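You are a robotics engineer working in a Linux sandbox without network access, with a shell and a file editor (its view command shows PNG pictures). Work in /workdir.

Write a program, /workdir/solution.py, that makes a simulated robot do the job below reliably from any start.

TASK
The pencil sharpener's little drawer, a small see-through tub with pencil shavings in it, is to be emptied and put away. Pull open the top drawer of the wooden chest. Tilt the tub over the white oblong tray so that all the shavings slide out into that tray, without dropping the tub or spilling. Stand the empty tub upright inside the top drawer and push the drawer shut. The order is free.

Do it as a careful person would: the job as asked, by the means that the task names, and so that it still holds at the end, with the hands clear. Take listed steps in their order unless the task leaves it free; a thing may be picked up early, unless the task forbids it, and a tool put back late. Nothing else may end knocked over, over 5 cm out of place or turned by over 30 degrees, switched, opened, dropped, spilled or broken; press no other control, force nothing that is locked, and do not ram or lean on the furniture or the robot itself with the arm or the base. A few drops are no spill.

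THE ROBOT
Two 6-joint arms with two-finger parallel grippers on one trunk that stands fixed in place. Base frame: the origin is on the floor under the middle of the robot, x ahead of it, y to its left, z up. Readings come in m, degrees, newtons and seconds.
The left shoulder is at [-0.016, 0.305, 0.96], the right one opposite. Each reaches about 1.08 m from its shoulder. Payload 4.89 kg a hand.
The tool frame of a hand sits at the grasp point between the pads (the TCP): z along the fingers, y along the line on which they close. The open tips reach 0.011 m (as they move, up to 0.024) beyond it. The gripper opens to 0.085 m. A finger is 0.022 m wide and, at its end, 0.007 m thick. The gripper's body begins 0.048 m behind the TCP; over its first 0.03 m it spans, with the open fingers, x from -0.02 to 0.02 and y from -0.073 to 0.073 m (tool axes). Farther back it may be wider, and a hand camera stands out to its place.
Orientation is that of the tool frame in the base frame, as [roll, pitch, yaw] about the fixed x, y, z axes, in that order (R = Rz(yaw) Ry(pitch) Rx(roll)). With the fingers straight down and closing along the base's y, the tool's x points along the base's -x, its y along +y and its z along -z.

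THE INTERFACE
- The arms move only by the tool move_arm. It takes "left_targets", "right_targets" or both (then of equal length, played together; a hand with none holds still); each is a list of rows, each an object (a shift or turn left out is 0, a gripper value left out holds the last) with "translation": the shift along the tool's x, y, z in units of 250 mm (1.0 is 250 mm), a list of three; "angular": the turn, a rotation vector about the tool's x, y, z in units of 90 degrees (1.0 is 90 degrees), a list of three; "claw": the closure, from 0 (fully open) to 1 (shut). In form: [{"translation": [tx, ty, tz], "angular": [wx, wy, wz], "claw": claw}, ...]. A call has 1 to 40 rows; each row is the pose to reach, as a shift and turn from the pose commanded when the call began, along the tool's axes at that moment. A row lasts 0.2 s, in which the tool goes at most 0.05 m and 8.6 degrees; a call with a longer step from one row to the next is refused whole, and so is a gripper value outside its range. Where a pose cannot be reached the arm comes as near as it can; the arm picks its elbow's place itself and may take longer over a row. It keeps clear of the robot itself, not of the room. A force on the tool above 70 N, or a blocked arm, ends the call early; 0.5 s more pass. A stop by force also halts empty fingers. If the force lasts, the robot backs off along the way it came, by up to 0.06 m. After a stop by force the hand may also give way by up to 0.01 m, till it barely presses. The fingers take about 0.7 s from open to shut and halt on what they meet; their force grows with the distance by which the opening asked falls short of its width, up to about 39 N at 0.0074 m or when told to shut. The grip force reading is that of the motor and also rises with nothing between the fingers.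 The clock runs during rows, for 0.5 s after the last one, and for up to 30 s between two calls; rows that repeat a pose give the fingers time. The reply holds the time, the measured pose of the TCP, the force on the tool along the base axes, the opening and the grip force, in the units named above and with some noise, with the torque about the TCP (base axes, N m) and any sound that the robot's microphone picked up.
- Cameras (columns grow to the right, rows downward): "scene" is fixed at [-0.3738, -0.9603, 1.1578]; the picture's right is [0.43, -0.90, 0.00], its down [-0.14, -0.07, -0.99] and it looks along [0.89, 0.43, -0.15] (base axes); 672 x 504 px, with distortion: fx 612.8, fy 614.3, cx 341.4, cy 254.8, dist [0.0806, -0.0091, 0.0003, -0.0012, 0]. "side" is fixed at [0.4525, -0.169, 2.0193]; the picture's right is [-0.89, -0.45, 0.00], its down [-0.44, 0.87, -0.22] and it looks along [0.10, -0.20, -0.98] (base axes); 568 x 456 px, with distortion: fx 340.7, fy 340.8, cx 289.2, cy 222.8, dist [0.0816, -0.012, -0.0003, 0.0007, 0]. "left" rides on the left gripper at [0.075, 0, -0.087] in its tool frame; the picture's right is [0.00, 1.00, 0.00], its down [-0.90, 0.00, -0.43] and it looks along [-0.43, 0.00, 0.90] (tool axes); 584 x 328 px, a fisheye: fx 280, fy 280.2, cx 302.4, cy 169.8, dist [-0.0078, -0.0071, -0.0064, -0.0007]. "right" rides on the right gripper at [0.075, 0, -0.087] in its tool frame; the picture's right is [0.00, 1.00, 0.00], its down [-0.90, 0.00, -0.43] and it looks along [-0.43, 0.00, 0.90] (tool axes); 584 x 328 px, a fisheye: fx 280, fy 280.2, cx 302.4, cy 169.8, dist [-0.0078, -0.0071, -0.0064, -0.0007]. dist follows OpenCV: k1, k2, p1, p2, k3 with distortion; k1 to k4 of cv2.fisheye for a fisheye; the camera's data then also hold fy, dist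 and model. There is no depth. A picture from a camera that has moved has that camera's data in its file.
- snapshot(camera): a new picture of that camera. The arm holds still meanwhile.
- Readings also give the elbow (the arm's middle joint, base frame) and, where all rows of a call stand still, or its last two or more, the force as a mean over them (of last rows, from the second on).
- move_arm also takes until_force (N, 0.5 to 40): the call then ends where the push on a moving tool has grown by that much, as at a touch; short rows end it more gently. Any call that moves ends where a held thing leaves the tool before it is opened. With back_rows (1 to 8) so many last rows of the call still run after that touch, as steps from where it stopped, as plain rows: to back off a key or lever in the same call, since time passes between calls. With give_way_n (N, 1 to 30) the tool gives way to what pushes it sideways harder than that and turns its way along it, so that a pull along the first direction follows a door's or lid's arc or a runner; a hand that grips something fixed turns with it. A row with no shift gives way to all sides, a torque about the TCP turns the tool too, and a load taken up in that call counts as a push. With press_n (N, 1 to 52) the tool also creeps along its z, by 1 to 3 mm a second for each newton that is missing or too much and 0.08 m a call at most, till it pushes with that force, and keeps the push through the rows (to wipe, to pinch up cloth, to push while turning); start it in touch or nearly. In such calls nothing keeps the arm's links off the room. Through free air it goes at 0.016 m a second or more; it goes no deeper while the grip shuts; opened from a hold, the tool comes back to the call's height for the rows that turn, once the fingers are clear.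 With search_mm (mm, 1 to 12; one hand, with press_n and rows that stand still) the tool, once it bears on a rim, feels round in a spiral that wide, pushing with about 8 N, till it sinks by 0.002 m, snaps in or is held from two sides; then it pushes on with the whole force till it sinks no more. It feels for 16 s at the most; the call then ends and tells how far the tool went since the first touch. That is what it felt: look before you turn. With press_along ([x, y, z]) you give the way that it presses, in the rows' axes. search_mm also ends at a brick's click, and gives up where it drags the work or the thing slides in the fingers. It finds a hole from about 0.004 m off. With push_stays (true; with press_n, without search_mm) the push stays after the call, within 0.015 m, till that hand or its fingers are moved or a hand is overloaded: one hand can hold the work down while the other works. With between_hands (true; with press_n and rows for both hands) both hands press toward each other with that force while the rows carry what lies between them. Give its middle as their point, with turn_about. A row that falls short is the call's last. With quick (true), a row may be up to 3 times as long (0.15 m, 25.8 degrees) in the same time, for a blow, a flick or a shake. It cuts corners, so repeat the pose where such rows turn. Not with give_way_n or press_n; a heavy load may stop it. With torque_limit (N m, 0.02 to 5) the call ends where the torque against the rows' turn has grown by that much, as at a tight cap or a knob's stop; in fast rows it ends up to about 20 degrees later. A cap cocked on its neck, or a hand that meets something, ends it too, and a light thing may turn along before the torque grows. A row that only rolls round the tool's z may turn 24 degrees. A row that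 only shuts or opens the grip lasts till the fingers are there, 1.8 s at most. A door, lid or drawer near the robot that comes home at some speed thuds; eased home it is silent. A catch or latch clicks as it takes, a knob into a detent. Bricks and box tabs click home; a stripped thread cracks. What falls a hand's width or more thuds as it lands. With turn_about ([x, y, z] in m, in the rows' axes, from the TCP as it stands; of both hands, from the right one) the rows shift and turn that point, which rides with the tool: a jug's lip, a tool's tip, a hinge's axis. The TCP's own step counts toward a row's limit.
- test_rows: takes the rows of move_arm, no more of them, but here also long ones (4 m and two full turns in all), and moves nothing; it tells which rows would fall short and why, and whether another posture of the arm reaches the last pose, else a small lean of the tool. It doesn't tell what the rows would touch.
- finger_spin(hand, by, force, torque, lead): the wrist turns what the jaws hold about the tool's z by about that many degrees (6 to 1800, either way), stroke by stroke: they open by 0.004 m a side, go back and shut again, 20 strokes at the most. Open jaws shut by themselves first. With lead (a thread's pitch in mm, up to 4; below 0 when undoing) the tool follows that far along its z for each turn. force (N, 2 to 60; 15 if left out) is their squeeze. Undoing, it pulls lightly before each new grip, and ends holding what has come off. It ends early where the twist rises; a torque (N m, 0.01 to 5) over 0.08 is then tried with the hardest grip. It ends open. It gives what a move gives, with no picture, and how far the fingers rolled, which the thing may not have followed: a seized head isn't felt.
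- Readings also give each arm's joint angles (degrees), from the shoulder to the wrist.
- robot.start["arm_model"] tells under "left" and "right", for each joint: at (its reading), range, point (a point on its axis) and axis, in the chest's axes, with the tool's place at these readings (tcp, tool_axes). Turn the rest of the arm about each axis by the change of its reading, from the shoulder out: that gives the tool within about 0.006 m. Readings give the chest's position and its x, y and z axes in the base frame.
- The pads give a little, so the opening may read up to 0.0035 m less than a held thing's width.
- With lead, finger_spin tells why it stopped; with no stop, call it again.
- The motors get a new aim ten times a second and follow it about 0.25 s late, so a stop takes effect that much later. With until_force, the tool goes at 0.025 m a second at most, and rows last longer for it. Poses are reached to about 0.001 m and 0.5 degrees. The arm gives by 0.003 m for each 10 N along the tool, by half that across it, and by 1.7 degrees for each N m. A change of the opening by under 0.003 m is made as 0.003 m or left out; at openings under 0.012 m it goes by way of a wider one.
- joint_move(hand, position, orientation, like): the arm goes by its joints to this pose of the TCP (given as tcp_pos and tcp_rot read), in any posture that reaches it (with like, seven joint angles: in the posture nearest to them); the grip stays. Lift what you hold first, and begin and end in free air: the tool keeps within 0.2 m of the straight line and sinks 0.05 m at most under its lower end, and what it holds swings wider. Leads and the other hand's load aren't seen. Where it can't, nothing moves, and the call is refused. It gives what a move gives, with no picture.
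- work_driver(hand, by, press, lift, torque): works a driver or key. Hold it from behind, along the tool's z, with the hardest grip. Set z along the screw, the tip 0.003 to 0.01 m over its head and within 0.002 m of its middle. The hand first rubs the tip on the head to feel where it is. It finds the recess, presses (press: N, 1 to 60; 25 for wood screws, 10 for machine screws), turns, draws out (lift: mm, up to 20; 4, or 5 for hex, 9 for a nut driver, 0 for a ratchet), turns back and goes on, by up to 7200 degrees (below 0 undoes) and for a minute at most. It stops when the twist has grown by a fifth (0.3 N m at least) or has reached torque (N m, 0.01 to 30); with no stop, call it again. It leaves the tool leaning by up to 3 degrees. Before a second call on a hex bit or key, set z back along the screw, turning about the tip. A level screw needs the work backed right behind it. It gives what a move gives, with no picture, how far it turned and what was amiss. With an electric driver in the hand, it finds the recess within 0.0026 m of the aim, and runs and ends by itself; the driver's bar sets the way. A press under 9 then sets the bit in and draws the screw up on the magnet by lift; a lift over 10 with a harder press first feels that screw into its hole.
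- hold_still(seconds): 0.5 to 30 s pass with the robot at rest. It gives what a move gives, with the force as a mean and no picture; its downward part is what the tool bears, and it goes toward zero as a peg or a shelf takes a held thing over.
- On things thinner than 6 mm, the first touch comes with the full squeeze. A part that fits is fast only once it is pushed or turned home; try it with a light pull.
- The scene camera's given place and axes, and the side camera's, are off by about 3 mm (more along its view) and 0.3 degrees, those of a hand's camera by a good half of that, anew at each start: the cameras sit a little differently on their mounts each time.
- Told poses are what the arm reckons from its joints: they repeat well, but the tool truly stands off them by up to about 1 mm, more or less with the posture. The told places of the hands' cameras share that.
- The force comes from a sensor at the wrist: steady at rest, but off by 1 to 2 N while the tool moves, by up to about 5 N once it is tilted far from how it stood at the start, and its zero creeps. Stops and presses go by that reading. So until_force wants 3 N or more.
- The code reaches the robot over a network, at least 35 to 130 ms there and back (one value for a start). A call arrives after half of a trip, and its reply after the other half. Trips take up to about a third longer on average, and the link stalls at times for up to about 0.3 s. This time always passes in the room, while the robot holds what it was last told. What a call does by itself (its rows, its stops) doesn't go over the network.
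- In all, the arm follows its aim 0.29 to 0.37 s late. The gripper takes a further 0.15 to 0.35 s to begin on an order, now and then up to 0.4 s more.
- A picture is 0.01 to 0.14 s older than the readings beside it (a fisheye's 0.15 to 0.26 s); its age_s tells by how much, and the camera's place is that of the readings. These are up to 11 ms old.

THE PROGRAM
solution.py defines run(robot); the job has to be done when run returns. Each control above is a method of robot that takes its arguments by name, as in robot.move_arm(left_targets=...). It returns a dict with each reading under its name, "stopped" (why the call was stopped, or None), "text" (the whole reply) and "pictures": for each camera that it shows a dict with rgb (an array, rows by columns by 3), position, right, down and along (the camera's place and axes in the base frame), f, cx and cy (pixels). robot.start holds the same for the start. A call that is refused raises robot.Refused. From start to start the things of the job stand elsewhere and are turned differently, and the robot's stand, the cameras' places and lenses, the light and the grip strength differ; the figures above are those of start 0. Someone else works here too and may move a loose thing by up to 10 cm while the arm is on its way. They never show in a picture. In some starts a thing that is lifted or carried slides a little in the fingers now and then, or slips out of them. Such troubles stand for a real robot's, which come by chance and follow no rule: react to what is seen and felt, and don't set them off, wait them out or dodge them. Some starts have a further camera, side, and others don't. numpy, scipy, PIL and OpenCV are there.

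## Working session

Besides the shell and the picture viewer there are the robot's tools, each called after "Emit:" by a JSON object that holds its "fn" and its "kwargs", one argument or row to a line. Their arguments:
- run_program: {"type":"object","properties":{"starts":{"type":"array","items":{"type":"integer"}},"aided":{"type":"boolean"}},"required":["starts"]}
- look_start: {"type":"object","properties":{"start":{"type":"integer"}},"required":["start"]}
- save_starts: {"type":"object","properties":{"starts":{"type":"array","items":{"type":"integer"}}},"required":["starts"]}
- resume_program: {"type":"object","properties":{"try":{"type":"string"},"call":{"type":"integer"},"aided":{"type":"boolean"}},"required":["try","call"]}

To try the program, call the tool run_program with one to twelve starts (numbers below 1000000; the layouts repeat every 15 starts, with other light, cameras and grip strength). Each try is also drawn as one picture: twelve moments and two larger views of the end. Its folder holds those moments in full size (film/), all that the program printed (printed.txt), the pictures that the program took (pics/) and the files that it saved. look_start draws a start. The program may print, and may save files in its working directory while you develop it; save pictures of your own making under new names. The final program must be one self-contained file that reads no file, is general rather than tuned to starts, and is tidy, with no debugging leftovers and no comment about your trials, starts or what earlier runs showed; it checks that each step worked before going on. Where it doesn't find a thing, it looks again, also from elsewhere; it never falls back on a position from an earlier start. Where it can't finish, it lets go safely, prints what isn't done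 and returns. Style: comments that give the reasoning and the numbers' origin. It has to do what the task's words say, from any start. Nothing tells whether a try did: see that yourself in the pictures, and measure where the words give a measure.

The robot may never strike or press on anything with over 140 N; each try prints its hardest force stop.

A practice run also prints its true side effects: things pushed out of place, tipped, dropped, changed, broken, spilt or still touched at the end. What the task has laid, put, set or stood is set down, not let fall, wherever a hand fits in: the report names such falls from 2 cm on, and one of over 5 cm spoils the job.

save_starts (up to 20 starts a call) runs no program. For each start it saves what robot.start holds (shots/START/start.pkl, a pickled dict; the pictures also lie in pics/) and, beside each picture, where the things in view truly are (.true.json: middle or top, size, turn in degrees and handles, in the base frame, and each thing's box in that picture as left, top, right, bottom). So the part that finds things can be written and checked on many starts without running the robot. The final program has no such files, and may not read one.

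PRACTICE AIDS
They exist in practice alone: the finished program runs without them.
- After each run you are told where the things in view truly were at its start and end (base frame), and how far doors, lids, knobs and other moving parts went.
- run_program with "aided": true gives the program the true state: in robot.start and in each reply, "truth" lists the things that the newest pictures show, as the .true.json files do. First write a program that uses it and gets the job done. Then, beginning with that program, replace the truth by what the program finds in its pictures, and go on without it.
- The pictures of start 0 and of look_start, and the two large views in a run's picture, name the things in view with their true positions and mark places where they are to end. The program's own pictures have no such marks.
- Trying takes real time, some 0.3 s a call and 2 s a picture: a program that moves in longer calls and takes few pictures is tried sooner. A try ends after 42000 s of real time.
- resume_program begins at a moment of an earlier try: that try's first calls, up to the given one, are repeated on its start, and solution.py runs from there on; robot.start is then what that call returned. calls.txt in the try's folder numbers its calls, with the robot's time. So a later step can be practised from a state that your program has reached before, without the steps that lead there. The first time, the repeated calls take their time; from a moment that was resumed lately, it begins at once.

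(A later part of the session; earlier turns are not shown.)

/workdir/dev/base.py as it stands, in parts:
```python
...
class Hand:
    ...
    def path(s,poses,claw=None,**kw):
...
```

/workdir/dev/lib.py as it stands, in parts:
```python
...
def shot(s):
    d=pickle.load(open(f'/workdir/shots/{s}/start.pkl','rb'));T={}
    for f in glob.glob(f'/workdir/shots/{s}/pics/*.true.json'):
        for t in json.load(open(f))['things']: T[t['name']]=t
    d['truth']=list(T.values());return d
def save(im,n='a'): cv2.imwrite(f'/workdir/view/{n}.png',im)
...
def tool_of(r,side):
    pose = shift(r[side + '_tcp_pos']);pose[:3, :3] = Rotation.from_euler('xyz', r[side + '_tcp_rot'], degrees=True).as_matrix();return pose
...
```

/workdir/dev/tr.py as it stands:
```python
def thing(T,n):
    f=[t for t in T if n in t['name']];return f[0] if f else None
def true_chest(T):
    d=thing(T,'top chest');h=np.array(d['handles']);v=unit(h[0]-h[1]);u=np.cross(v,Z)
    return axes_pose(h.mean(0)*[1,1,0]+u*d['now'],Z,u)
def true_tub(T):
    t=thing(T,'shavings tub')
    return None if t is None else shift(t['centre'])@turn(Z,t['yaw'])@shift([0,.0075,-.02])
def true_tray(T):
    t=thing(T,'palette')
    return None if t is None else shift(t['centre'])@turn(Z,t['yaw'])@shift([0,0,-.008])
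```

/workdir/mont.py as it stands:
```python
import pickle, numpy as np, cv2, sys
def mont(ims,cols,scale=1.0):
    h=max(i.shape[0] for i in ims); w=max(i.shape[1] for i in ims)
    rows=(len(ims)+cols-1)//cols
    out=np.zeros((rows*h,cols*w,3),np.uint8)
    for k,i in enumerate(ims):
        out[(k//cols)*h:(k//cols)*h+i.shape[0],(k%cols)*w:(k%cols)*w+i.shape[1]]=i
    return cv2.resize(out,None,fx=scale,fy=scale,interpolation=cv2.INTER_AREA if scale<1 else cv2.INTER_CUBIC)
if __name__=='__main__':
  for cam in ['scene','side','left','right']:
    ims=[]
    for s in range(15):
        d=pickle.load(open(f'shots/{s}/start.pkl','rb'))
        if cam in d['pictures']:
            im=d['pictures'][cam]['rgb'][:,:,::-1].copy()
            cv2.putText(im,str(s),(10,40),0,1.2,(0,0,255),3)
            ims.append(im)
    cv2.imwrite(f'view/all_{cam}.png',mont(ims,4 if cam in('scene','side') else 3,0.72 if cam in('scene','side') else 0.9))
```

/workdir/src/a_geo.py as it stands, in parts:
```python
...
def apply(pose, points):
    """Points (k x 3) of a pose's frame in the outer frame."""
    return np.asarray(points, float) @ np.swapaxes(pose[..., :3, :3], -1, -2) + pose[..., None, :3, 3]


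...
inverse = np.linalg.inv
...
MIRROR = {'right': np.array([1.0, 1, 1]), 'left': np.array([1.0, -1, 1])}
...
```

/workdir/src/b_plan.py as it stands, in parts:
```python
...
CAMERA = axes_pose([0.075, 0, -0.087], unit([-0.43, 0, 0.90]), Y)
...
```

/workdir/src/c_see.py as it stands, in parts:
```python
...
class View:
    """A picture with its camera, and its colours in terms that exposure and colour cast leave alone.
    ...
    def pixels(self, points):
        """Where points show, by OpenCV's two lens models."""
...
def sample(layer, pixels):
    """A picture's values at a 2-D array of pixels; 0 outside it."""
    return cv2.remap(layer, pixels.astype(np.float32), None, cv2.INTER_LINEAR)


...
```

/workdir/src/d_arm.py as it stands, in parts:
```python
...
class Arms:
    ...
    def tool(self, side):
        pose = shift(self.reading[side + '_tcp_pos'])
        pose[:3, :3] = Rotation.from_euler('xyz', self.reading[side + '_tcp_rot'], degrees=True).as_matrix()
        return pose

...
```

```bash
cd /workdir && cat src/c_see.py
```

```text
# -------------------------------------------------------------------- seeing
class View:
    """A picture with its camera, and its colours in terms that exposure and colour cast leave alone.

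    light is the logarithm of the brightness. warmth (red against blue) and green are differences
    of logarithms, counted from the grey of the walls, which a camera's first picture mostly shows:
    shade does not change them. tint is red less blue, which a white glare does not change.
    """

    def __init__(self, picture, first=None):
        self.place = np.array(picture['position'], float)
        self.axes = np.array([picture[k] for k in ('right', 'down', 'along')], float)
        self.focal = np.array([picture['f'], picture.get('fy', picture['f'])])
        self.centre = np.array([picture['cx'], picture['cy']])
        self.lens = np.array(picture.get('dist', np.zeros(5)), float)
        self.fisheye = picture.get('model') == 'fisheye'
        self.rgb = np.asarray(picture['rgb'], np.float32)
        smooth = cv2.GaussianBlur(self.rgb, (0, 0), 0.7) + 6        # the 6 calms the grain in the dark
        r, g, b = np.log(smooth).transpose(2, 0, 1)
        self.light, self.warmth, self.green = (r + g + b) / 3, r - b, g - (r + b) / 2
        self.grey = self._commonest_grey() if first is None else first.grey
        self.warmth -= self.grey[0]
        self.green -= self.grey[1]
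        cast = float(np.exp(self.grey[0] / 2))
        self.tint = smooth[..., 0] / cast - smooth[..., 2] * cast
        self.free = np.ones(r.shape, np.uint8)      # where the room is in sight

    def _commonest_grey(self):
        # The commonest colour, with a bonus if there is also oak, which is 0.39 warmer.
        bright = self.light > np.percentile(self.light, 95) - 1.1
        counts, values = np.histogram(self.warmth[bright], np.arange(-0.7, 1.1, 0.01))
        shares = ndimage.gaussian_filter1d(counts / counts.sum(), 3)
        warmth = values[np.argmax(shares[:-39] * (shares[39:] + 1e-4) ** 0.3)]
        return warmth, np.median(self.green[bright & (np.abs(self.warmth - warmth) < 0.05)])

    def pixels(self, points):
        """Where points show, by OpenCV's two lens models."""
        x, y, z = np.moveaxis((points - self.place) @ self.axes.T, -1, 0)
        k = self.lens
        if self.fisheye:
            r = np.hypot(x, y) + 1e-12
            angle = np.arctan2(r, z)
            scale = np.where(angle < 1.3, angle * np.polyval([*k[::-1], 1], angle ** 2), angle) / r
            u, v = x * scale, y * scale
        else:
            x, y = x / np.maximum(z, 0.01), y / np.maximum(z, 0.01)
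            r2 = np.minimum(x * x + y * y, 2.5)
            scale = np.polyval([k[4], k[1], k[0], 1], r2) + np.clip(2 * (k[2] * y + k[3] * x), -0.1, 0.1)
            u, v = x * scale + k[3] * r2, y * scale + k[2] * r2
        return self.centre + self.focal * np.stack([u, v], -1)

    def rays(self, pixels):
        matrix = np.array([[self.focal[0], 0, self.centre[0]], [0, self.focal[1], self.centre[1]], [0, 0, 1]])
        undo = cv2.fisheye.undistortPoints if self.fisheye else cv2.undistortPoints
        flat = undo(np.array(pixels, float).reshape(-1, 1, 2), matrix, self.lens).reshape(np.shape(pixels))
        return unit(flat @ self.axes[:2] + self.axes[2])

    def cover(self, points):
        """A mask of the pixels within the hull of the points."""
        hull = cv2.convexHull(self.pixels(points).round().astype(np.int32))
        return cv2.fillConvexPoly(np.zeros_like(self.free), hull, 1)


class HandView(View):
    """A picture from a hand's camera, whose corners are black and which shows the fingers."""

    def __init__(self, picture, tool, width, first=None):
        super().__init__(picture, first)
        if width > 0.084:
            # The camera sits up to 3 mm off its told place, nearly all the play that the tub has
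            # between the jaws. The open fingers, whose place is known, show by how much.
            seen, share = fit([self], FINGER_SHAPE, tool, (0.006, 0.002), of_black, ((Y, CAMERA[:3, 1]), ()))
            if share > 0.3:
                self.place += place(tool) - place(seen)
        rows, columns = np.indices(self.free.shape)
        self.free[np.hypot(columns - self.centre[0], rows - self.centre[1]) > 1.04 * self.focal[0]] = 0
        for s in (-1, 1):
            for part in (block((-0.013, 0.013), (s * 0.04, s * 0.053), (-0.03, 0.013)),
                         block((-0.02, 0.018), (s * 0.044, s * 0.074), (-0.06, -0.028))
                         + block((-0.021, 0.021), (s * 0.012, s * 0.044), (-0.07, -0.065))):
                self.free[self.cover(apply(tool, part)) > 0] = 0


def sample(layer, pixels):
    """A picture's values at a 2-D array of pixels; 0 outside it."""
    return cv2.remap(layer, pixels.astype(np.float32), None, cv2.INTER_LINEAR)


def block(xs, ys, zs):
    return list(itertools.product(xs, ys, zs))


def rounded(x, y, radius, z):
    """Points round a level oblong with these half sides and round corners."""
    return [(sx * (x - radius * (1 - np.cos(a))), sy * (y - radius * (1 - np.sin(a))), z)
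            for sx in (-1, 1) for sy in (-1, 1) for a in np.linspace(0, np.pi / 2, 4)]


# Shapes, as lists of convex parts.
TOP_SHAPE = [block((TOP_FRONT, TOP_BACK), (-TOP_HALF, TOP_HALF), (TOP_Z - 0.025, TOP_Z))]
TRAY_SHAPE = [rounded(TRAY_X, TRAY_Y, 0.018, TRAY_HEIGHT) + rounded(TRAY_X - 0.008, TRAY_Y - 0.008, 0.012, 0)]
TUB_SHAPE = [rounded(TUB_X, TUB_Y, 0.004, TUB_HEIGHT) + rounded(TUB_X, TUB_Y, 0.004, 0.001),
             block((-TAB_X, TAB_X), (TAB_END, -TUB_Y), (TAB_Z - 0.005, TAB_Z))]
KNOB_SHAPE = [[(x, KNOB_RADIUS * np.cos(a), KNOB_RADIUS * np.sin(a))
               for x in (-0.001, 0.001) for a in np.radians(np.arange(0, 360, 20))]]
FINGER_SHAPE = [block((-0.011, 0.011), (s * 0.0425, s * 0.0495), (-0.026, 0.011)) for s in (-1, 1)]


def outline(view, shape, pose):
    """Points (in the shape's frame) along its outline in a picture, and the outward directions there."""
    parts = [np.array(part) for part in shape]
    eye = apply(inverse(pose), [view.place])[0]
    along = unit(unit(parts[0] - eye).mean(0))
    across = np.linalg.svd(along[None])[2][1:]

    def flat(points):       # as a lens without distortion shows them, where edges stay straight
        return (1000 * (points - eye) @ across.T / ((points - eye) @ along)[:, None]).astype(np.float32)

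    hulls = [part[cv2.convexHull(flat(part), returnPoints=False).ravel()] for part in parts]
    spacing = np.linalg.norm(hulls[0] - np.roll(hulls[0], 1, 0), axis=1).sum() / 150
    points, normals = [], []
    for hull in hulls:
        ring = np.vstack([hull, hull[:1]])
        knots = np.cumsum(np.r_[0, np.linalg.norm(np.diff(ring, axis=0), axis=1)])
        here, ahead = (np.stack([np.interp(np.arange(0, knots[-1] - spacing / 2, spacing) + d, knots, c)
                                 for c in ring.T], -1) for d in (0, spacing / 4))
        normal = unit(view.pixels(apply(pose, ahead)) - view.pixels(apply(pose, here)))[:, ::-1] * (1, -1)
        inward = view.pixels(apply(pose, 0.99 * here + 0.01 * hull.mean(0))) - view.pixels(apply(pose, here))
        shown = [all(cv2.pointPolygonTest(flat(other), p.tolist(), False) < 0 for other in hulls if other is not hull)
                 for p in flat(here)]
        points.append(here[shown])
        normals.append((-np.sign(dot(normal, inward))[:, None] * normal)[shown])
    return np.vstack(points), np.vstack(normals)


def on_wood(view, step):
    """The edge of a grey, white or black thing before the oak, whose tint is about 50."""
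    return np.maximum(step(view.tint), 0) / 22


def of_wood(view, step):
    return np.maximum(-step(view.warmth), 0) / 0.25


def of_black(view, step):
    return np.maximum(step(view.light), 0) / 0.8


def on_anything(view, step):
    return np.hypot(step(view.light), 2 * step(view.warmth)) / 0.2


SLIDING = ((X, Y), (Z,))        # the shifts and turns that are open to a thing that stands


def fit(views, shape, pose, reaches, contrast=on_wood, freedom=SLIDING):
    """Move a shape till its outline lies on edges; gives its pose and the share of it that does.

    Each round tries a grid of poses within its reach, on edges blurred to match.
    """
    shifts, turns = freedom
    count = len(shifts) + len(turns)
    middle = np.mean(shape[0], 0)
    radius = np.linalg.norm(shape[0] - middle, axis=1).max()

    def moved(amounts):     # a turn's amount is how far it takes the shape's corner
        move = shift(middle + amounts[:len(shifts)] @ np.array(shifts))
        for axis, amount in zip(turns, amounts[len(shifts):]):
            move = move @ turn(axis, np.degrees(amount / radius))
        return pose @ move @ shift(-middle)

    trials = np.column_stack(grid(*[np.linspace(-1, 1, 9)] * count))
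    taps = np.arange(-32, 33)
    for reach in reaches:
        edges, slopes = [], []
        for view in views:
            points, normals = outline(view, shape, pose)
            pixels = view.pixels(apply(pose, points))
            slope = np.stack([dot(view.pixels(apply(moved(1e-4 * e), points)) - pixels, normals) / 1e-4
                              for e in np.eye(count)])
            # Profiles across the outline: the reach spans 16 taps, and the blur is 3 of them.
            tap = max(reach * view.focal[0] / np.linalg.norm(apply(pose, [middle]) - view.place) / 16, 0.3)
            lines = pixels[:, None] + tap * taps[:, None] * normals[:, None]
            seen = sample(view.free, lines[:, 24:41]).all(1)
            if seen.any():
                def step(layer):
                    return ndimage.gaussian_filter1d(sample(layer, lines[seen]), 3, order=1) * 3 * np.sqrt(2 * np.pi)
                clear = ndimage.minimum_filter1d(sample(view.free, lines[seen]), 9)
                edges.append(np.tanh(contrast(view, step)) * clear)
                slopes.append(slope[:, seen] / tap)
        if sum(map(len, edges)) < 60:       # of 150 points: too little of it is in sight
            return pose, 0.0
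        edges, slopes, best = np.vstack(edges), np.hstack(slopes), np.zeros(count)
        for span in (reach, reach / 4):
            at = 32 + (best + span * trials) @ slopes
            shares = sample(edges, np.stack([at, 0 * at + np.arange(len(edges))], -1)).mean(1)
            best = best + span * trials[shares.argmax()]
        pose = moved(best)
    return pose, float(shares.max())


def best_of(fits):
    return max(fits, key=lambda found: found[1])


def find_chest(views):
    """The chest's rough pose: of all boxes of its size, the one that covers the oak in the pictures.

    Also gives the share of the oak that it accounts for.
    """
    upper, lower, votes = [], [], []
    for view in views:
        pixels = np.stack(np.meshgrid(*[np.arange(4, n, 9) for n in view.free.shape[::-1]]), -1)
        light, warmth, green = (sample(cv2.blur(a, (5, 5)), pixels) for a in (view.light, view.warmth, view.green))
        # Oak has a warmth of 0.4 and a green of 0.025; the desk is redder, the bucket greener.
        # Bright grey is wall or floor and speaks against. The rest may be in front of the chest.
        oak = (np.abs(warmth - 0.365) < 0.165) & (np.abs(green - 0.026) < 0.034) & (light > np.log(40))
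        vote = (oak - 0.7 * ((np.abs(warmth) < 0.13) & (light > np.log(75)))) * sample(view.free, pixels)
        rays = view.rays(pixels)
        used = (vote != 0) & (rays[..., 2] < -0.02)
        # Seen from above, a ray is a line from where it passes the top's height to the floor.
        for ends, z in ((upper, min(TOP_Z, view.place[2])), (lower, 0)):
            ends.append((view.place + rays[used] * ((z - view.place[2]) / rays[used][:, 2:]))[:, :2])
        votes.append(vote[used])
    upper, lower, votes = np.vstack(upper), np.vstack(lower), np.concatenate(votes)
    half = np.array([(TOP_BACK - FACE_X) / 2, FRONT_HALF])

    def best_place(centres, angle, every):
        axes = turn(Z, angle)[:2, :2]
        arm = ((upper - lower)[::every] @ axes / 2).astype(np.float32)
        x, y = (((upper + lower)[::every] @ axes / 2).astype(np.float32).T[:, None]
                - (centres @ axes).astype(np.float32).T[..., None])
        meets = ((np.abs(x) < half[0] + np.abs(arm[:, 0])) & (np.abs(y) < half[1] + np.abs(arm[:, 1]))
                 & (np.abs(x * arm[:, 1] - y * arm[:, 0]) < np.abs(arm) @ half[::-1]))
        sums = meets @ votes[::every]
        return sums.max(), centres[sums.argmax()], angle

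    around = np.column_stack(grid(*[np.linspace(-1, 1, 7)] * 2))
    everywhere = np.column_stack(grid(*[np.arange(-1.5, 1.51, 0.08)] * 2))
    total, centre, angle = max((best_place(everywhere, a, 3) for a in range(0, 180, 12)), key=lambda f: f[0])
    for span in (0.1, 0.06, 0.03, 0.015, 0.008):
        total, centre, angle = max((best_place(centre + span * around, angle + span * a, 1)
                                    for a in np.linspace(-120, 120, 7)), key=lambda f: f[0])
    if turn(Z, angle)[:2, 0] @ centre < 0:      # its drawers face the robot
        angle += 180
    chest = shift(np.r_[centre, 0]) @ turn(Z, angle) @ shift(-(TOP_BACK + FACE_X) / 2 * X)
    return chest, total / max((votes > 0).sum(), 300)


CELL = 0.003        # the side of a map's cell


def level_map(frame, xs, ys, z):
    """The points of a map's cells over a level oblong."""
    x, y = np.meshgrid(np.arange(*xs, CELL), np.arange(*ys, CELL), indexing='ij')
    return apply(frame, np.stack([x, y, 0 * x + z], -1))


def disc(radius):
    size = 2 * round(radius / CELL) + 1
    return cv2.getStructuringElement(cv2.MORPH_ELLIPSE, (size, size))


def patches(mask, radius):
    """The mask's connected parts into which a disc of that radius fits, the largest first."""
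    labels, count = ndimage.label(cv2.morphologyEx(mask.astype(np.uint8), cv2.MORPH_OPEN, disc(radius), borderValue=0))
    return sorted((labels == k + 1 for k in range(count)), key=lambda patch: -patch.sum())


def box_round(points, margin, zs):
    (x, y), sides, angle = cv2.minAreaRect(points[:, :2].astype(np.float32))
    return box(shift([x, y, 0]) @ turn(Z, angle), *[(-s / 2 - margin, s / 2 + margin) for s in sides], zs)


class TopMap:
    """What the hand's pictures show on the chest's top."""

    def __init__(self, views, chest):
        self.views = views
        self.points = level_map(chest, (TOP_FRONT + 0.006, TOP_BACK - 0.005), (0.006 - TOP_HALF, TOP_HALF - 0.005), TOP_Z)
        self.pixels = [view.pixels(self.points) for view in views]
        self.seen, self.bare, self.light = [], [], []
        for view, pixels in zip(views, self.pixels):
            seen = sample(view.free, pixels) > 0
            light, warmth, tint = (cv2.blur(sample(a, pixels), (3, 3)) for a in (view.light, view.warmth, view.tint))
            oak = seen & (warmth > 0.28)
            if oak.sum() < 100:
                raise Trouble("the chest's top is not where it was expected")
            light -= np.median(light[oak])
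            # In shade oak keeps its warmth, under glare its tint. The tub halves both.
            colour = np.maximum(warmth / np.median(warmth[oak]), tint / np.median(tint[oak]))
            self.seen.append(seen)
            self.bare.append(seen & (colour > 0.72) & (light > -0.7))
            self.light.append(np.where(seen, light, -np.inf))
        self.taken = np.any(self.seen, 0) & ~np.any(self.bare, 0)
        self.light = np.max(self.light, 0)

    def behind(self, shape, pose):
        """The cells that a thing hides in any of the pictures, and 0.01 m round them."""
        corners = apply(pose, np.vstack(shape))
        hidden = np.max([sample(view.cover(corners), pixels) for view, pixels in zip(self.views, self.pixels)], 0)
        return cv2.dilate(hidden, disc(0.01)) > 0

    def unseen(self):
        """The middle of the largest part that no picture shows, if a tub would fit there."""
        parts = patches(~np.any(self.seen, 0), 0.025)
        return self.points[parts[0]].mean(0) if parts else None

    def _search(self, shape, mask, radius, headings):
        # Tries the three places where the mask best fills a disc of the thing's size.
        filled = cv2.filter2D(mask.astype(np.float32), -1, disc(radius) / disc(radius).sum(),
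                              borderType=cv2.BORDER_CONSTANT)
        found = [(None, 0.0)]
        for _ in range(3):
            if filled.max() < 0.3 or best_of(found)[1] > 0.6:
                break
            spot = self.points[np.unravel_index(filled.argmax(), filled.shape)]
            filled[np.linalg.norm(self.points - spot, axis=-1) < 1.5 * radius] = 0
            found += [fit(self.views, shape, shift(spot) @ turn(Z, h), (0.025, 0.012, 0.004)) for h in headings]
        return best_of(found)

    def tray(self):
        return self._search(TRAY_SHAPE, self.taken & (self.light > -0.1), 0.095, range(0, 180, 30))

    def tub(self, tray):
        mask = self.taken & (self.light > -0.6) & ~self.behind(TRAY_SHAPE, tray)
        return self._search(TUB_SHAPE, mask, 0.04, range(0, 360, 30))

    def clutter(self, tray, tub):
        """Boxes round all else: as high as the letter tray, whose walls flare out a little."""
        mask = self.taken & (self.light < 0.15)      # what is brighter than that is glare
        mask &= ~self.behind(TRAY_SHAPE, tray) & ~self.behind(TUB_SHAPE, tub)
        return [box_round(self.points[patch], 0.008, (TOP_Z, TOP_Z + 0.07)) for patch in patches(mask, 0.015)]
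```

```bash
cd /workdir && cat dev/lib.py && cat dev/aided.py && cat dev/t.py && ls dev runs src
```

```text
import sys,time,pickle,json,glob
sys.path.insert(0,'/workdir')
from mont import mont
for f in('a_geo','b_plan','c_see'): exec(compile(open(f'/workdir/src/{f}.py').read(),f'/workdir/src/{f}.py','exec'))
exec(open('/workdir/dev/tr.py').read())
np.set_printoptions(precision=3,suppress=True,linewidth=200)
def shot(s):
    d=pickle.load(open(f'/workdir/shots/{s}/start.pkl','rb'));T={}
    for f in glob.glob(f'/workdir/shots/{s}/pics/*.true.json'):
        for t in json.load(open(f))['things']: T[t['name']]=t
    d['truth']=list(T.values());return d
def save(im,n='a'): cv2.imwrite(f'/workdir/view/{n}.png',im)
def bgr(v,k=1): return cv2.resize(np.clip(v.rgb[:,:,::-1],0,255).astype(np.uint8),None,fx=k,fy=k,interpolation=cv2.INTER_CUBIC)
def gray(a,lo,hi): return cv2.cvtColor(np.clip((np.nan_to_num(a)-lo)/(hi-lo)*255,0,255).astype(np.uint8),cv2.COLOR_GRAY2BGR)
def label(im,t): cv2.putText(im,str(t),(5,18),0,.55,(0,0,255),2);return im
def tool_of(r,side):
    pose = shift(r[side + '_tcp_pos']);pose[:3, :3] = Rotation.from_euler('xyz', r[side + '_tcp_rot'], degrees=True).as_matrix();return pose
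def log(run): return pickle.load(open(f'/workdir/runs/{run}/log.pkl','rb'))
RUNS=[f'005_start{s}' for s in[1,2,3,5,6,7,8,9,10,11,12,14]]+[f'004_start{s}' for s in(0,2,4)]
def mkview(c,p,first=None,r=None):
    if c not in MIRROR: return View(p,first)
    if r is None: return HandView(p,axes_pose(p['position'],np.array(p['along']),np.array(p['right']))@inverse(CAMERA),0,first)
    return HandView(p,tool_of(r,c),r[c+'_width'],first)
_F={}
def firsts(run):
    s=int(run.split('start')[1])
    if s not in _F:
        if s<80: _F[s]={c:mkview(c,p) for c,p in shot(s)['pictures'].items()}
        else: _F[s]={f.split('_')[-1][:-4]:mkview(f.split('_')[-1][:-4],loadpic(f)) for f in glob.glob(f'/workdir/runs/*_start{s}/pics/000_*.png')}
    return _F[s]
def loadpic(f):
    p=json.load(open(f[:-4]+'.json'));p['rgb']=cv2.imread(f)[:,:,::-1];return p
def rview(run,c,p,r=None): return mkview(c,p,firsts(run)[c],r)
def err(true,est):
    d=inverse(true)@est;return np.r_[place(d)*1000,heading(d)].round(1)
def draw(im,v,shape,pose,k=1,col=(0,255,0)):
    P,N=outline(v,shape,pose)
    for p in v.pixels(apply(pose,P)): cv2.circle(im,tuple(((p+.5)*k-.5).round().astype(int).tolist()),0 if k<2 else 1,col,-1)
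    return im
import pickle
LOG=[];OUT=[]
def print(*a): OUT.append(' '.join(map(str,a)))
def show(A,side,tag):
    r=A.reading;n=side
    print(tag,'t',r['clock'],r[n+'_tcp_pos'],'F',r[n+'_contact_force'],'w',r[n+'_width'],r[n+'_grasp_force'],'q',np.round(r[n+'_joint angles']).tolist(),[l[:150] for l in r['text'].split('\n') if not l.startswith(('left','right','chest','clock'))])
def run(robot):
    try: run2(robot)
    finally: pickle.dump(LOG,open('log.pkl','wb'));open('out.txt','w').write('\n'.join(OUT))
def run2(robot):
    A=Arms(robot);T=robot.start['truth']
    room=Room(true_chest(T));room.tub=true_tub(T);room.tray=true_tray(T)
    def look(tag,*cams):
        for c in cams:
            if c=='side' and 'side' not in robot.start['pictures']: continue
            r=robot.snapshot(camera=c);LOG.append((tag,c,dict(r['pictures'][c]),{k:v for k,v in {**A.reading,**r}.items() if k not in('pictures','arm_model')}))
            for n,f in(('tub',true_tub),('tray',true_tray)):
                p=f(r['truth'])
                if p is not None:
                    if apart(p,getattr(room,n))[0]>.004 and (n=='tray' or not tag.startswith('h')): print('MOVED',n,tag,place(p)-place(getattr(room,n)))
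                    setattr(room,n,p)
            tb=lambda t,m=0: box(shift(t['centre'])@turn(Z,t['yaw']),*[(-a/2-m,a/2+m) for a in t['size']])
            t=thing(r['truth'],'paper')
            if t: room.clutter=[tb(t)];room.pap=1
            elif tag=='over' and not hasattr(room,'pap'): room.clutter=[box(room.chest,(.05,.44),(.14,.4),(.84,.91))]
            if tag=='in':
                room.contents=[tb(t,.005) for t in r['truth'] if abs(t.get('foot_top_z',[0])[0]-.717)<.004]
                print('contents',[(t['name'],apply(inverse(room.drawer()),[t['centre']]).round(3)) for t in r['truth'] if abs(t.get('foot_top_z',[0])[0]-.717)<.004])
            t=thing(r['truth'],'shavings tub')
            if t and tag.startswith('h') and c==side: print('  inhand',tag,apply(inverse(A.tool(side)),[t['centre']]).round(4),t['tilt'],t['foot_top_z'])
    for y in(-.17,.1):
        tgt=apply(room.chest,[(.21,y,TOP_Z)])[0]
        (c,tool),side=min(((plan_view(s,A.joints(s),tgt,.48,room.boxes()),s) for s in ['right']),key=lambda a:a[0][0])
        A.travel(side,tool,room.boxes());show(A,side,'view');look('over',side)
    side,y,g,d=plan_pull(room);print('pull',side,y,d)
    k=room.chest@g
    A.travel(side,k@shift(-.15*Z) if path_cost(side,(k@shift(-.15*Z))[None],room.boxes())<9 else k@shift(-KNOB_STANDOFF*Z),room.boxes());look('k0',side)
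    A.go(side,k@shift(-KNOB_STANDOFF*Z));look('k1',side)
    A.go(side,k,.01,until_force=8);A.grip(side,1);show(A,side,'kgrip');look('k2',side)
    A.follow(side,room.chest@shift(-.03*X)@g,.01,give_way_n=5);show(A,side,'pull')
    A.follow(side,room.chest@shift(-d*X)@g,.015,give_way_n=5);show(A,side,'pull');look('k3',side,'scene')
    room.opening=d;kside=side;kpose=A.tool(side);kg=g
    A.grip(side,0);A.go(side,A.tool(side)@shift(-KNOB_STANDOFF*Z));look('k4',side)
    c,side,g=plan_pick(room);print('pick',c,side,heading(g),180-lean(g))
    tgt=apply(room.drawer(),[(d/2+.03,-.05,DRAWER_FLOOR)])[0]
    A.travel(side,plan_view(side,A.joints(side),tgt,.45,room.boxes())[1],room.boxes());look('in',side,'side')
    for i in range(3):
        was=room.tub
        c,side,g=plan_pick(room)
        tool=plan_take(side,g,room)[1]
        A.travel(side,approach(tool)[0],room.boxes());show(A,side,'pre');look('pre',side,'scene')
        if apart(was,room.tub)[0]<.004: break
    A.go(side,tool@shift(-.045*Z),.02);look('pre2',side)
    A.go(side,tool,.01,until_force=6);look('at',side)
    A.grip(side,1);show(A,side,'grip');look('h0',side)
    up=lifted(tool@inverse(g));A.go(side,up@g,.01);show(A,side,'lift');look('h1',side)
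    c,way,tilts,tubs=plan_pour(side,g,up,room)
    try:
        A.go(side,way@g,.025,6);show(A,side,'over');look('h2',side,'scene')
        A.go(side,tubs[:13]@g,.02,5);look('h60',side)
        A.go(side,tubs[13:22]@g,.01,2.5);look('h105',side)
        A.go(side,tubs[22:25]@g,.01,2.5);look('h120',side)
        A.go(side,tubs[25:]@g,.01,2.5);A.wait(1);show(A,side,'poured');look('h130',side,'scene')
        A.go(side,tubs[::-1][:16]@g,.03,7);look('hb55',side)
        A.go(side,tubs[::-1][16:]@g,.03,7);look('hb0',side)
        way,tub=plan_stow(side,g,tubs[0],room)
        A.go(side,way@g,.03,7);show(A,side,'overdr');look('hd0',side,'side')
        A.go(side,at_height(tub,DRAWER_FLOOR+.015)@g,.02);look('hd1',side)
    except Trouble as e:
        print(e);show(A,side,'trouble');look('htr',side,'scene','side');return
    print(A.follow(side,at_height(tub,DRAWER_FLOOR-.02)@g,.004,until_force=4));show(A,side,'down');look('hd2',side,'scene')
    A.grip(side,0);A.go(side,A.tool(side)@shift(-.03*Z),.01);look('hr0',side)
    A.go(side,shift(.17*Z)@A.tool(side));look('hr1',side,'side')
    tgt=place(room.tray);A.travel(side,plan_view(side,A.joints(side),tgt,.25,room.boxes())[1],room.boxes());look('hpile',side)
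    side=kside
    A.travel(side,kpose@shift(-KNOB_STANDOFF*Z),room.boxes());look('k5',side)
    A.go(side,kpose,.01,until_force=8);A.grip(side,1);show(A,side,'kgrip')
    A.follow(side,room.chest@shift(-.03*X)@kg,.015,give_way_n=5);show(A,side,'push')
    A.follow(side,room.chest@shift(.012*X)@kg,.004,until_force=20);show(A,side,'push')
    A.grip(side,0);A.go(side,A.tool(side)@shift(-KNOB_STANDOFF*Z));look('k6',side)
    A.rest(side,room.boxes());look('end','scene')
import sys;sys.path.insert(0,'/workdir/dev')
from lib import *
ims=[];E=[];rng=np.random.default_rng(0)
for run in RUNS:
    L=log(run);o=[]
    for t,c,p,r in L:
        if t=='pre' and c in MIRROR:
            T=true_tub(r['truth']);tool=tool_of(r,c);v0=rview(run,c,p);v=rview(run,c,p,r)
            f,qf=fit([View(p,v)],FINGER_SHAPE,tool,(.006,.002),of_black,((Y,CAMERA[:3,1]),()))
            S=T@shift([*rng.uniform(-.008,.008,2),0])@turn(Z,rng.uniform(-5,5))
            a,qa=fit([v0],TUB_SHAPE,S,(.015,.005,.002));b,qb=fit([v],TUB_SHAPE,S,(.015,.005,.002))
            alt=[fit([v],TUB_SHAPE,b@turn(Z,k),(.015,.005,.002))[1] for k in(90,180,270)]
            ax=np.array([tool[:3,1],np.cross(tool[:3,1],Z)])
            E.append(np.r_[ax@(place(a)-place(T)),ax@(place(b)-place(T))]*1000)
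            print(run[9:],err(tool,f),round(qf,2),E[-1].round(1),err(T,b),round(qb,2),np.round(alt,2))
            im=bgr(v,2);draw(im,View(p,v),FINGER_SHAPE,f,2,(0,0,255));draw(im,v,TUB_SHAPE,b,2);ims.append(im[150:620,280:940])
print(np.mean(E,0),np.std(E,0))
save(mont(ims[:9],3,.9))
dev:
aided.py
base.py
ex1.py
ex2.py
ex5.py
ex6.py
kin.py
lib.py
meas1.py
meas2.py
meas3.py
meas4.py
s0.txt
s1.txt
s2.txt
study.py
t.py
t_chest.py
t_top.py
tr.py
util.py
vlog.py

runs:
002_start1
003_start0
004_start0
004_start2
004_start4
005_start1
005_start10
005_start11
005_start12
005_start14
005_start2
005_start3
005_start5
005_start6
005_start7
005_start8
005_start9
006_start12
007_start12
008_start12
009_start12
010_start12
011_start12
012_start12
013_start12
014_start12
015_start12
016_start12
017_start12

src:
a_geo.py
b_plan.py
c_see.py
d_arm.py
```

```bash
cd /workdir && cat dev/tr.py dev/vlog.py mont.py dev/t_top.py && cat runs/005_start1/out.txt | cut -c1-330 && ls runs/005_start1 runs/005_start1/film
```

```text
def thing(T,n):
    f=[t for t in T if n in t['name']];return f[0] if f else None
def true_chest(T):
    d=thing(T,'top chest');h=np.array(d['handles']);v=unit(h[0]-h[1]);u=np.cross(v,Z)
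    return axes_pose(h.mean(0)*[1,1,0]+u*d['now'],Z,u)
def true_tub(T):
    t=thing(T,'shavings tub')
    return None if t is None else shift(t['centre'])@turn(Z,t['yaw'])@shift([0,.0075,-.02])
def true_tray(T):
    t=thing(T,'palette')
    return None if t is None else shift(t['centre'])@turn(Z,t['yaw'])@shift([0,0,-.008])
import pickle,sys,cv2
sys.path.insert(0,'/workdir')
from mont import mont
L=pickle.load(open(sys.argv[1]+'/log.pkl','rb'))
cams=sys.argv[2].split(',');cols=int(sys.argv[3]);sc=float(sys.argv[4]);tags=sys.argv[5].split(',') if len(sys.argv)>5 else None
ims=[]
for t,c,p,r in L:
    if c in cams and (tags is None or t in tags):
        im=p['rgb'][:,:,::-1].copy();cv2.putText(im,t,(5,20),0,.6,(0,0,255),2);ims.append(im)
cv2.imwrite('/workdir/view/a.png',mont(ims,cols,sc))
import pickle, numpy as np, cv2, sys
def mont(ims,cols,scale=1.0):
    h=max(i.shape[0] for i in ims); w=max(i.shape[1] for i in ims)
    rows=(len(ims)+cols-1)//cols
    out=np.zeros((rows*h,cols*w,3),np.uint8)
    for k,i in enumerate(ims):
        out[(k//cols)*h:(k//cols)*h+i.shape[0],(k%cols)*w:(k%cols)*w+i.shape[1]]=i
    return cv2.resize(out,None,fx=scale,fy=scale,interpolation=cv2.INTER_AREA if scale<1 else cv2.INTER_CUBIC)
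if __name__=='__main__':
  for cam in ['scene','side','left','right']:
    ims=[]
    for s in range(15):
        d=pickle.load(open(f'shots/{s}/start.pkl','rb'))
        if cam in d['pictures']:
            im=d['pictures'][cam]['rgb'][:,:,::-1].copy()
            cv2.putText(im,str(s),(10,40),0,1.2,(0,0,255),3)
            ims.append(im)
    cv2.imwrite(f'view/all_{cam}.png',mont(ims,4 if cam in('scene','side') else 3,0.72 if cam in('scene','side') else 0.9))
import sys;sys.path.insert(0,'/workdir/dev')
from lib import *
ims=[];rng=np.random.default_rng(0)
for run in RUNS:
    L=[(rview(run,c,p),r) for t,c,p,r in log(run) if t=='over'];V=[l[0] for l in L];T=sum([l[1]['truth'] for l in L],[])+shot(int(run[9:]))['truth']
    C=true_chest(shot(int(run[9:]))['truth']);t0=time.time()
    c,q=fit(V,TOP_SHAPE,C@shift([*rng.uniform(-.025,.025,2),0])@turn(Z,rng.uniform(-2,2)),(.05,.02,.006),of_wood)
    M=TopMap(V,c);tray,q2=M.tray();tub,q3=M.tub(tray);cl=M.clutter(tray,tub)
    alt=[fit(V,TUB_SHAPE,tub@turn(Z,a),(.012,.004))[1] for a in(90,180,270)]
    print(run[9:],err(C,c),round(q,2),'tray',err(true_tray(T),tray),round(q2,2),'tub',err(true_tub(T),tub),round(q3,2),np.round(alt,2),len(cl),M.unseen() is None,f'{time.time()-t0:.1f}s')
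    im=np.zeros(M.taken.shape+(3,),np.uint8);im[np.any(M.seen,0)]=(80,130,170);im[M.taken]=gray(M.light,-1.2,.6)[M.taken]
    for b in cl: im[abs(box_distance((b[0],b[1]),M.points+.03*Z))<.002]=(0,0,255)
    t=thing(T,'paper')
    if t: im[abs(box_distance(box(shift(t['centre'])@turn(Z,t['yaw']),*[(-a/2,a/2) for a in t['size']]),M.points+.03*Z))<.002]=(0,255,0)
    ims.append(label(cv2.resize(im[::-1,::-1],None,fx=1.3,fy=1.3),run[9:]))
save(mont(ims,5,1))
view t 7.3 [0.8602, -0.1091, 1.2017] F [-1.2, 0.4, -0.5] w 0.0852 0.0 q [9.0, 40.0, 0.0, 35.0, 98.0, 78.0, 130.0] []
view t 10.0 [0.8296, 0.1116, 1.1831] F [-1.1, -0.6, -0.6] w 0.0852 0.1 q [24.0, 48.0, 0.0, 29.0, 112.0, 82.0, 161.0] []
pull left -0.201 0.3
kgrip t 28.9 [0.746, -0.1004, 0.7554] F [1.6, 2.0, 0.3] w 0.0341 35.4 q [34.0, 62.0, 0.0, 74.0, 170.0, 111.0, 27.0] []
pull t 31.2 [0.7191, -0.1006, 0.7556] F [6.3, 1.3, 0.1] w 0.0341 36.5 q [35.0, 60.0, 0.0, 78.0, 173.0, 112.0, 28.0] []
pull t 36.4 [0.4478, -0.1009, 0.7558] F [7.0, 0.5, 0.0] w 0.0341 35.8 q [52.0, 46.0, 0.0, 110.0, 184.0, 121.0, 45.0] []
pick 1.776765993691832 right -90.00000000000001 54.0
contents [('eraser', array([[0.133, 0.04 , 0.723]])), ('masking tape', array([[ 0.193, -0.22 ,  0.729]]))]
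contents [('eraser', array([[0.133, 0.04 , 0.723]])), ('masking tape', array([[ 0.193, -0.22 ,  0.729]]))]
pre t 64.5 [0.7906, -0.1742, 0.9053] F [-0.3, -0.6, -2.5] w 0.0852 0.1 q [20.0, 45.0, 0.0, 90.0, 173.0, 131.0, -140.0] []
grip t 72.2 [0.8402, -0.2078, 0.8615] F [-0.4, -1.1, -2.4] w 0.0761 35.3 q [16.0, 52.0, 0.0, 84.0, 177.0, 128.0, -144.0] []
  inhand h0 [[0.0051 0.0002 0.0096]] 0 [0.84, 0.88]
lift t 74.5 [0.8416, -0.2073, 0.8944] F [0.0, -1.0, -3.6] w 0.0761 35.1 q [16.0, 49.0, 0.0, 83.0, 173.0, 129.0, -145.0] []
  inhand h1 [[0.0049 0.     0.009 ]] 0 [0.872, 0.913]
over t 78.4 [0.8592, 0.0508, 0.8945] F [0.0, -1.6, -3.1] w 0.0761 35.3 q [34.0, 70.0, 0.0, 35.0, 127.0, 141.0, -116.0] []
  inhand h2 [[0.0049 0.0002 0.0093]] 0 [0.873, 0.913]
  inhand h60 [[0.0048 0.0004 0.01  ]] 60 [0.866, 0.977]
  inhand h105 [[0.0054 0.0007 0.0086]] 105 [0.874, 0.986]
  inhand h120 [[0.0053 0.0004 0.0082]] 120 [0.891, 1.002]
poured t 94.8 [0.847, -0.0165, 0.9693] F [-3.2, 0.2, -3.5] w 0.0761 35.7 q [12.0, 64.0, 0.0, 75.0, 233.0, 67.0, -40.0] []
  inhand h130 [[ 0.0054 -0.0002  0.0094]] 130 [0.913, 1.019]
  inhand hb55 [[0.0052 0.0004 0.0098]] 55 [0.867, 0.976]
  inhand hb0 [[ 0.0041 -0.0004  0.0093]] 0 [0.873, 0.914]
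overdr t 105.5 [0.6842, 0.1616, 0.8939] F [0.5, -1.3, -3.0] w 0.0761 35.1 q [47.0, 64.0, 0.0, 42.0, 102.0, 144.0, -86.0] []
  inhand hd0 [[0.0045 0.0005 0.0093]] 0 [0.872, 0.913]
  inhand hd1 [[0.0048 0.0004 0.0097]] 0 [0.733, 0.773]
stopped in row 7 (right hand): the force on the tool changed by as much as was asked; the commanded pose now lies on the row's line, as far along as the tool got
down t 110.8 [0.6837, 0.1617, 0.7388] F [0.6, -1.2, -1.4] w 0.0761 35.3 q [47.0, 75.0, 0.0, 43.0, 116.0, 144.0, -87.0] ["stopped in row 7 (right hand): the force on the tool changed by as much as was asked; the commanded pose now lies on the row's line, as far along as t"]
  inhand hd2 [[0.0048 0.0003 0.0096]] 0 [0.717, 0.757]
  inhand hr0 [[ 0.005  -0.0001  0.0396]] 0 [0.717, 0.757]
  inhand hr1 [[-0.1323  0.0009  0.14  ]] 0 [0.717, 0.757]
  inhand hpile [[-0.2449 -0.0484  0.1823]] 0 [0.717, 0.757]
kgrip t 135.9 [0.4484, -0.1007, 0.7559] F [1.6, 3.1, 0.4] w 0.0341 35.8 q [52.0, 46.0, 0.0, 110.0, 184.0, 121.0, 45.0] []
push t 141.0 [0.7114, -0.1006, 0.7557] F [-3.2, 1.2, -0.2] w 0.0341 36.0 q [36.0, 59.0, 0.0, 80.0, 173.0, 111.0, 28.0] []
push t 144.3 [0.7466, -0.1005, 0.7555] F [1.1, 0.4, 0.2] w 0.0341 36.0 q [34.0, 61.0, 0.0, 74.0, 170.0, 110.0, 27.0] ['heard: click', "stopped in row 13 (left hand): the force on the tool changed by as much as was asked; the commanded pose now lies on the row's line, as far along as t"]
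MOVED tub k6 [0.298 0.    0.   ]
runs/005_start1:
calls.txt
film
film.png
log.pkl
out.txt
pics
printed.txt
solution.py

runs/005_start1/film:
00_0s.png
01_16s.png
02_36s.png
03_48s.png
04_65s.png
05_78s.png
06_88s.png
07_102s.png
08_111s.png
09_125s.png
10_153s.png
11_153s.png
```

View /workdir/start0/pics/000_scene.png

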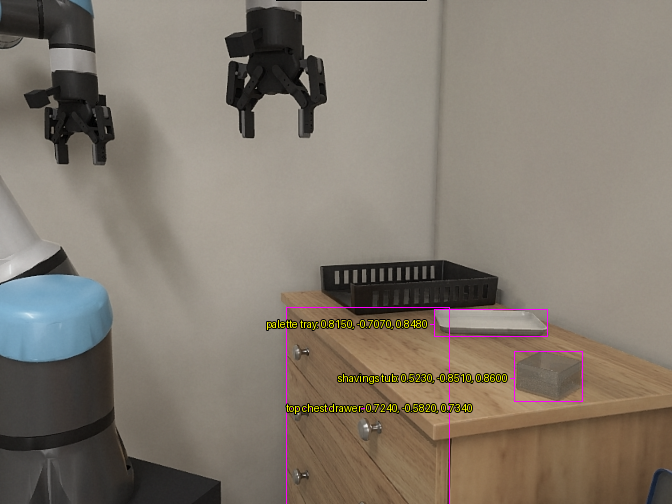

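```bash
cd /workdir && cat > dev/t.py <<'EOF'
import sys;sys.path.insert(0,'/workdir/dev')
from lib import *
# mean of start pictures warped into a canonical camera
acc=0;n=0
u,v=np.meshgrid(np.linspace(-.9,.9,900),np.linspace(-.1,.8,450))
VS=[]
for s in range(40):
    d=shot(s)
    for c in MIRROR:
        w=View(d['pictures'][c]);tool=tool_of(d,c);VS.append((w,tool))
        P=apply(tool@CAMERA,np.stack([u,v,0*u+1],-1).reshape(-1,3)).reshape(450,900,3)
        acc=acc+sample(w.rgb,w.pixels(P));n+=1
im=np.clip(acc/n*1.5,0,255).astype(np.uint8)[:,:,::-1].copy()
for part in FINGER_SHAPE:
    q=apply(inverse(CAMERA),part);q=q[:,:2]/q[:,2:]
    for a in q: cv2.circle(im,(int((a[0]+.9)*500),int((a[1]+.1)*500)),2,(0,0,255),-1)
save(cv2.resize(im,None,fx=1.6,fy=1.6))
EOF
python3 dev/t.py
```

```text
(no output)
```

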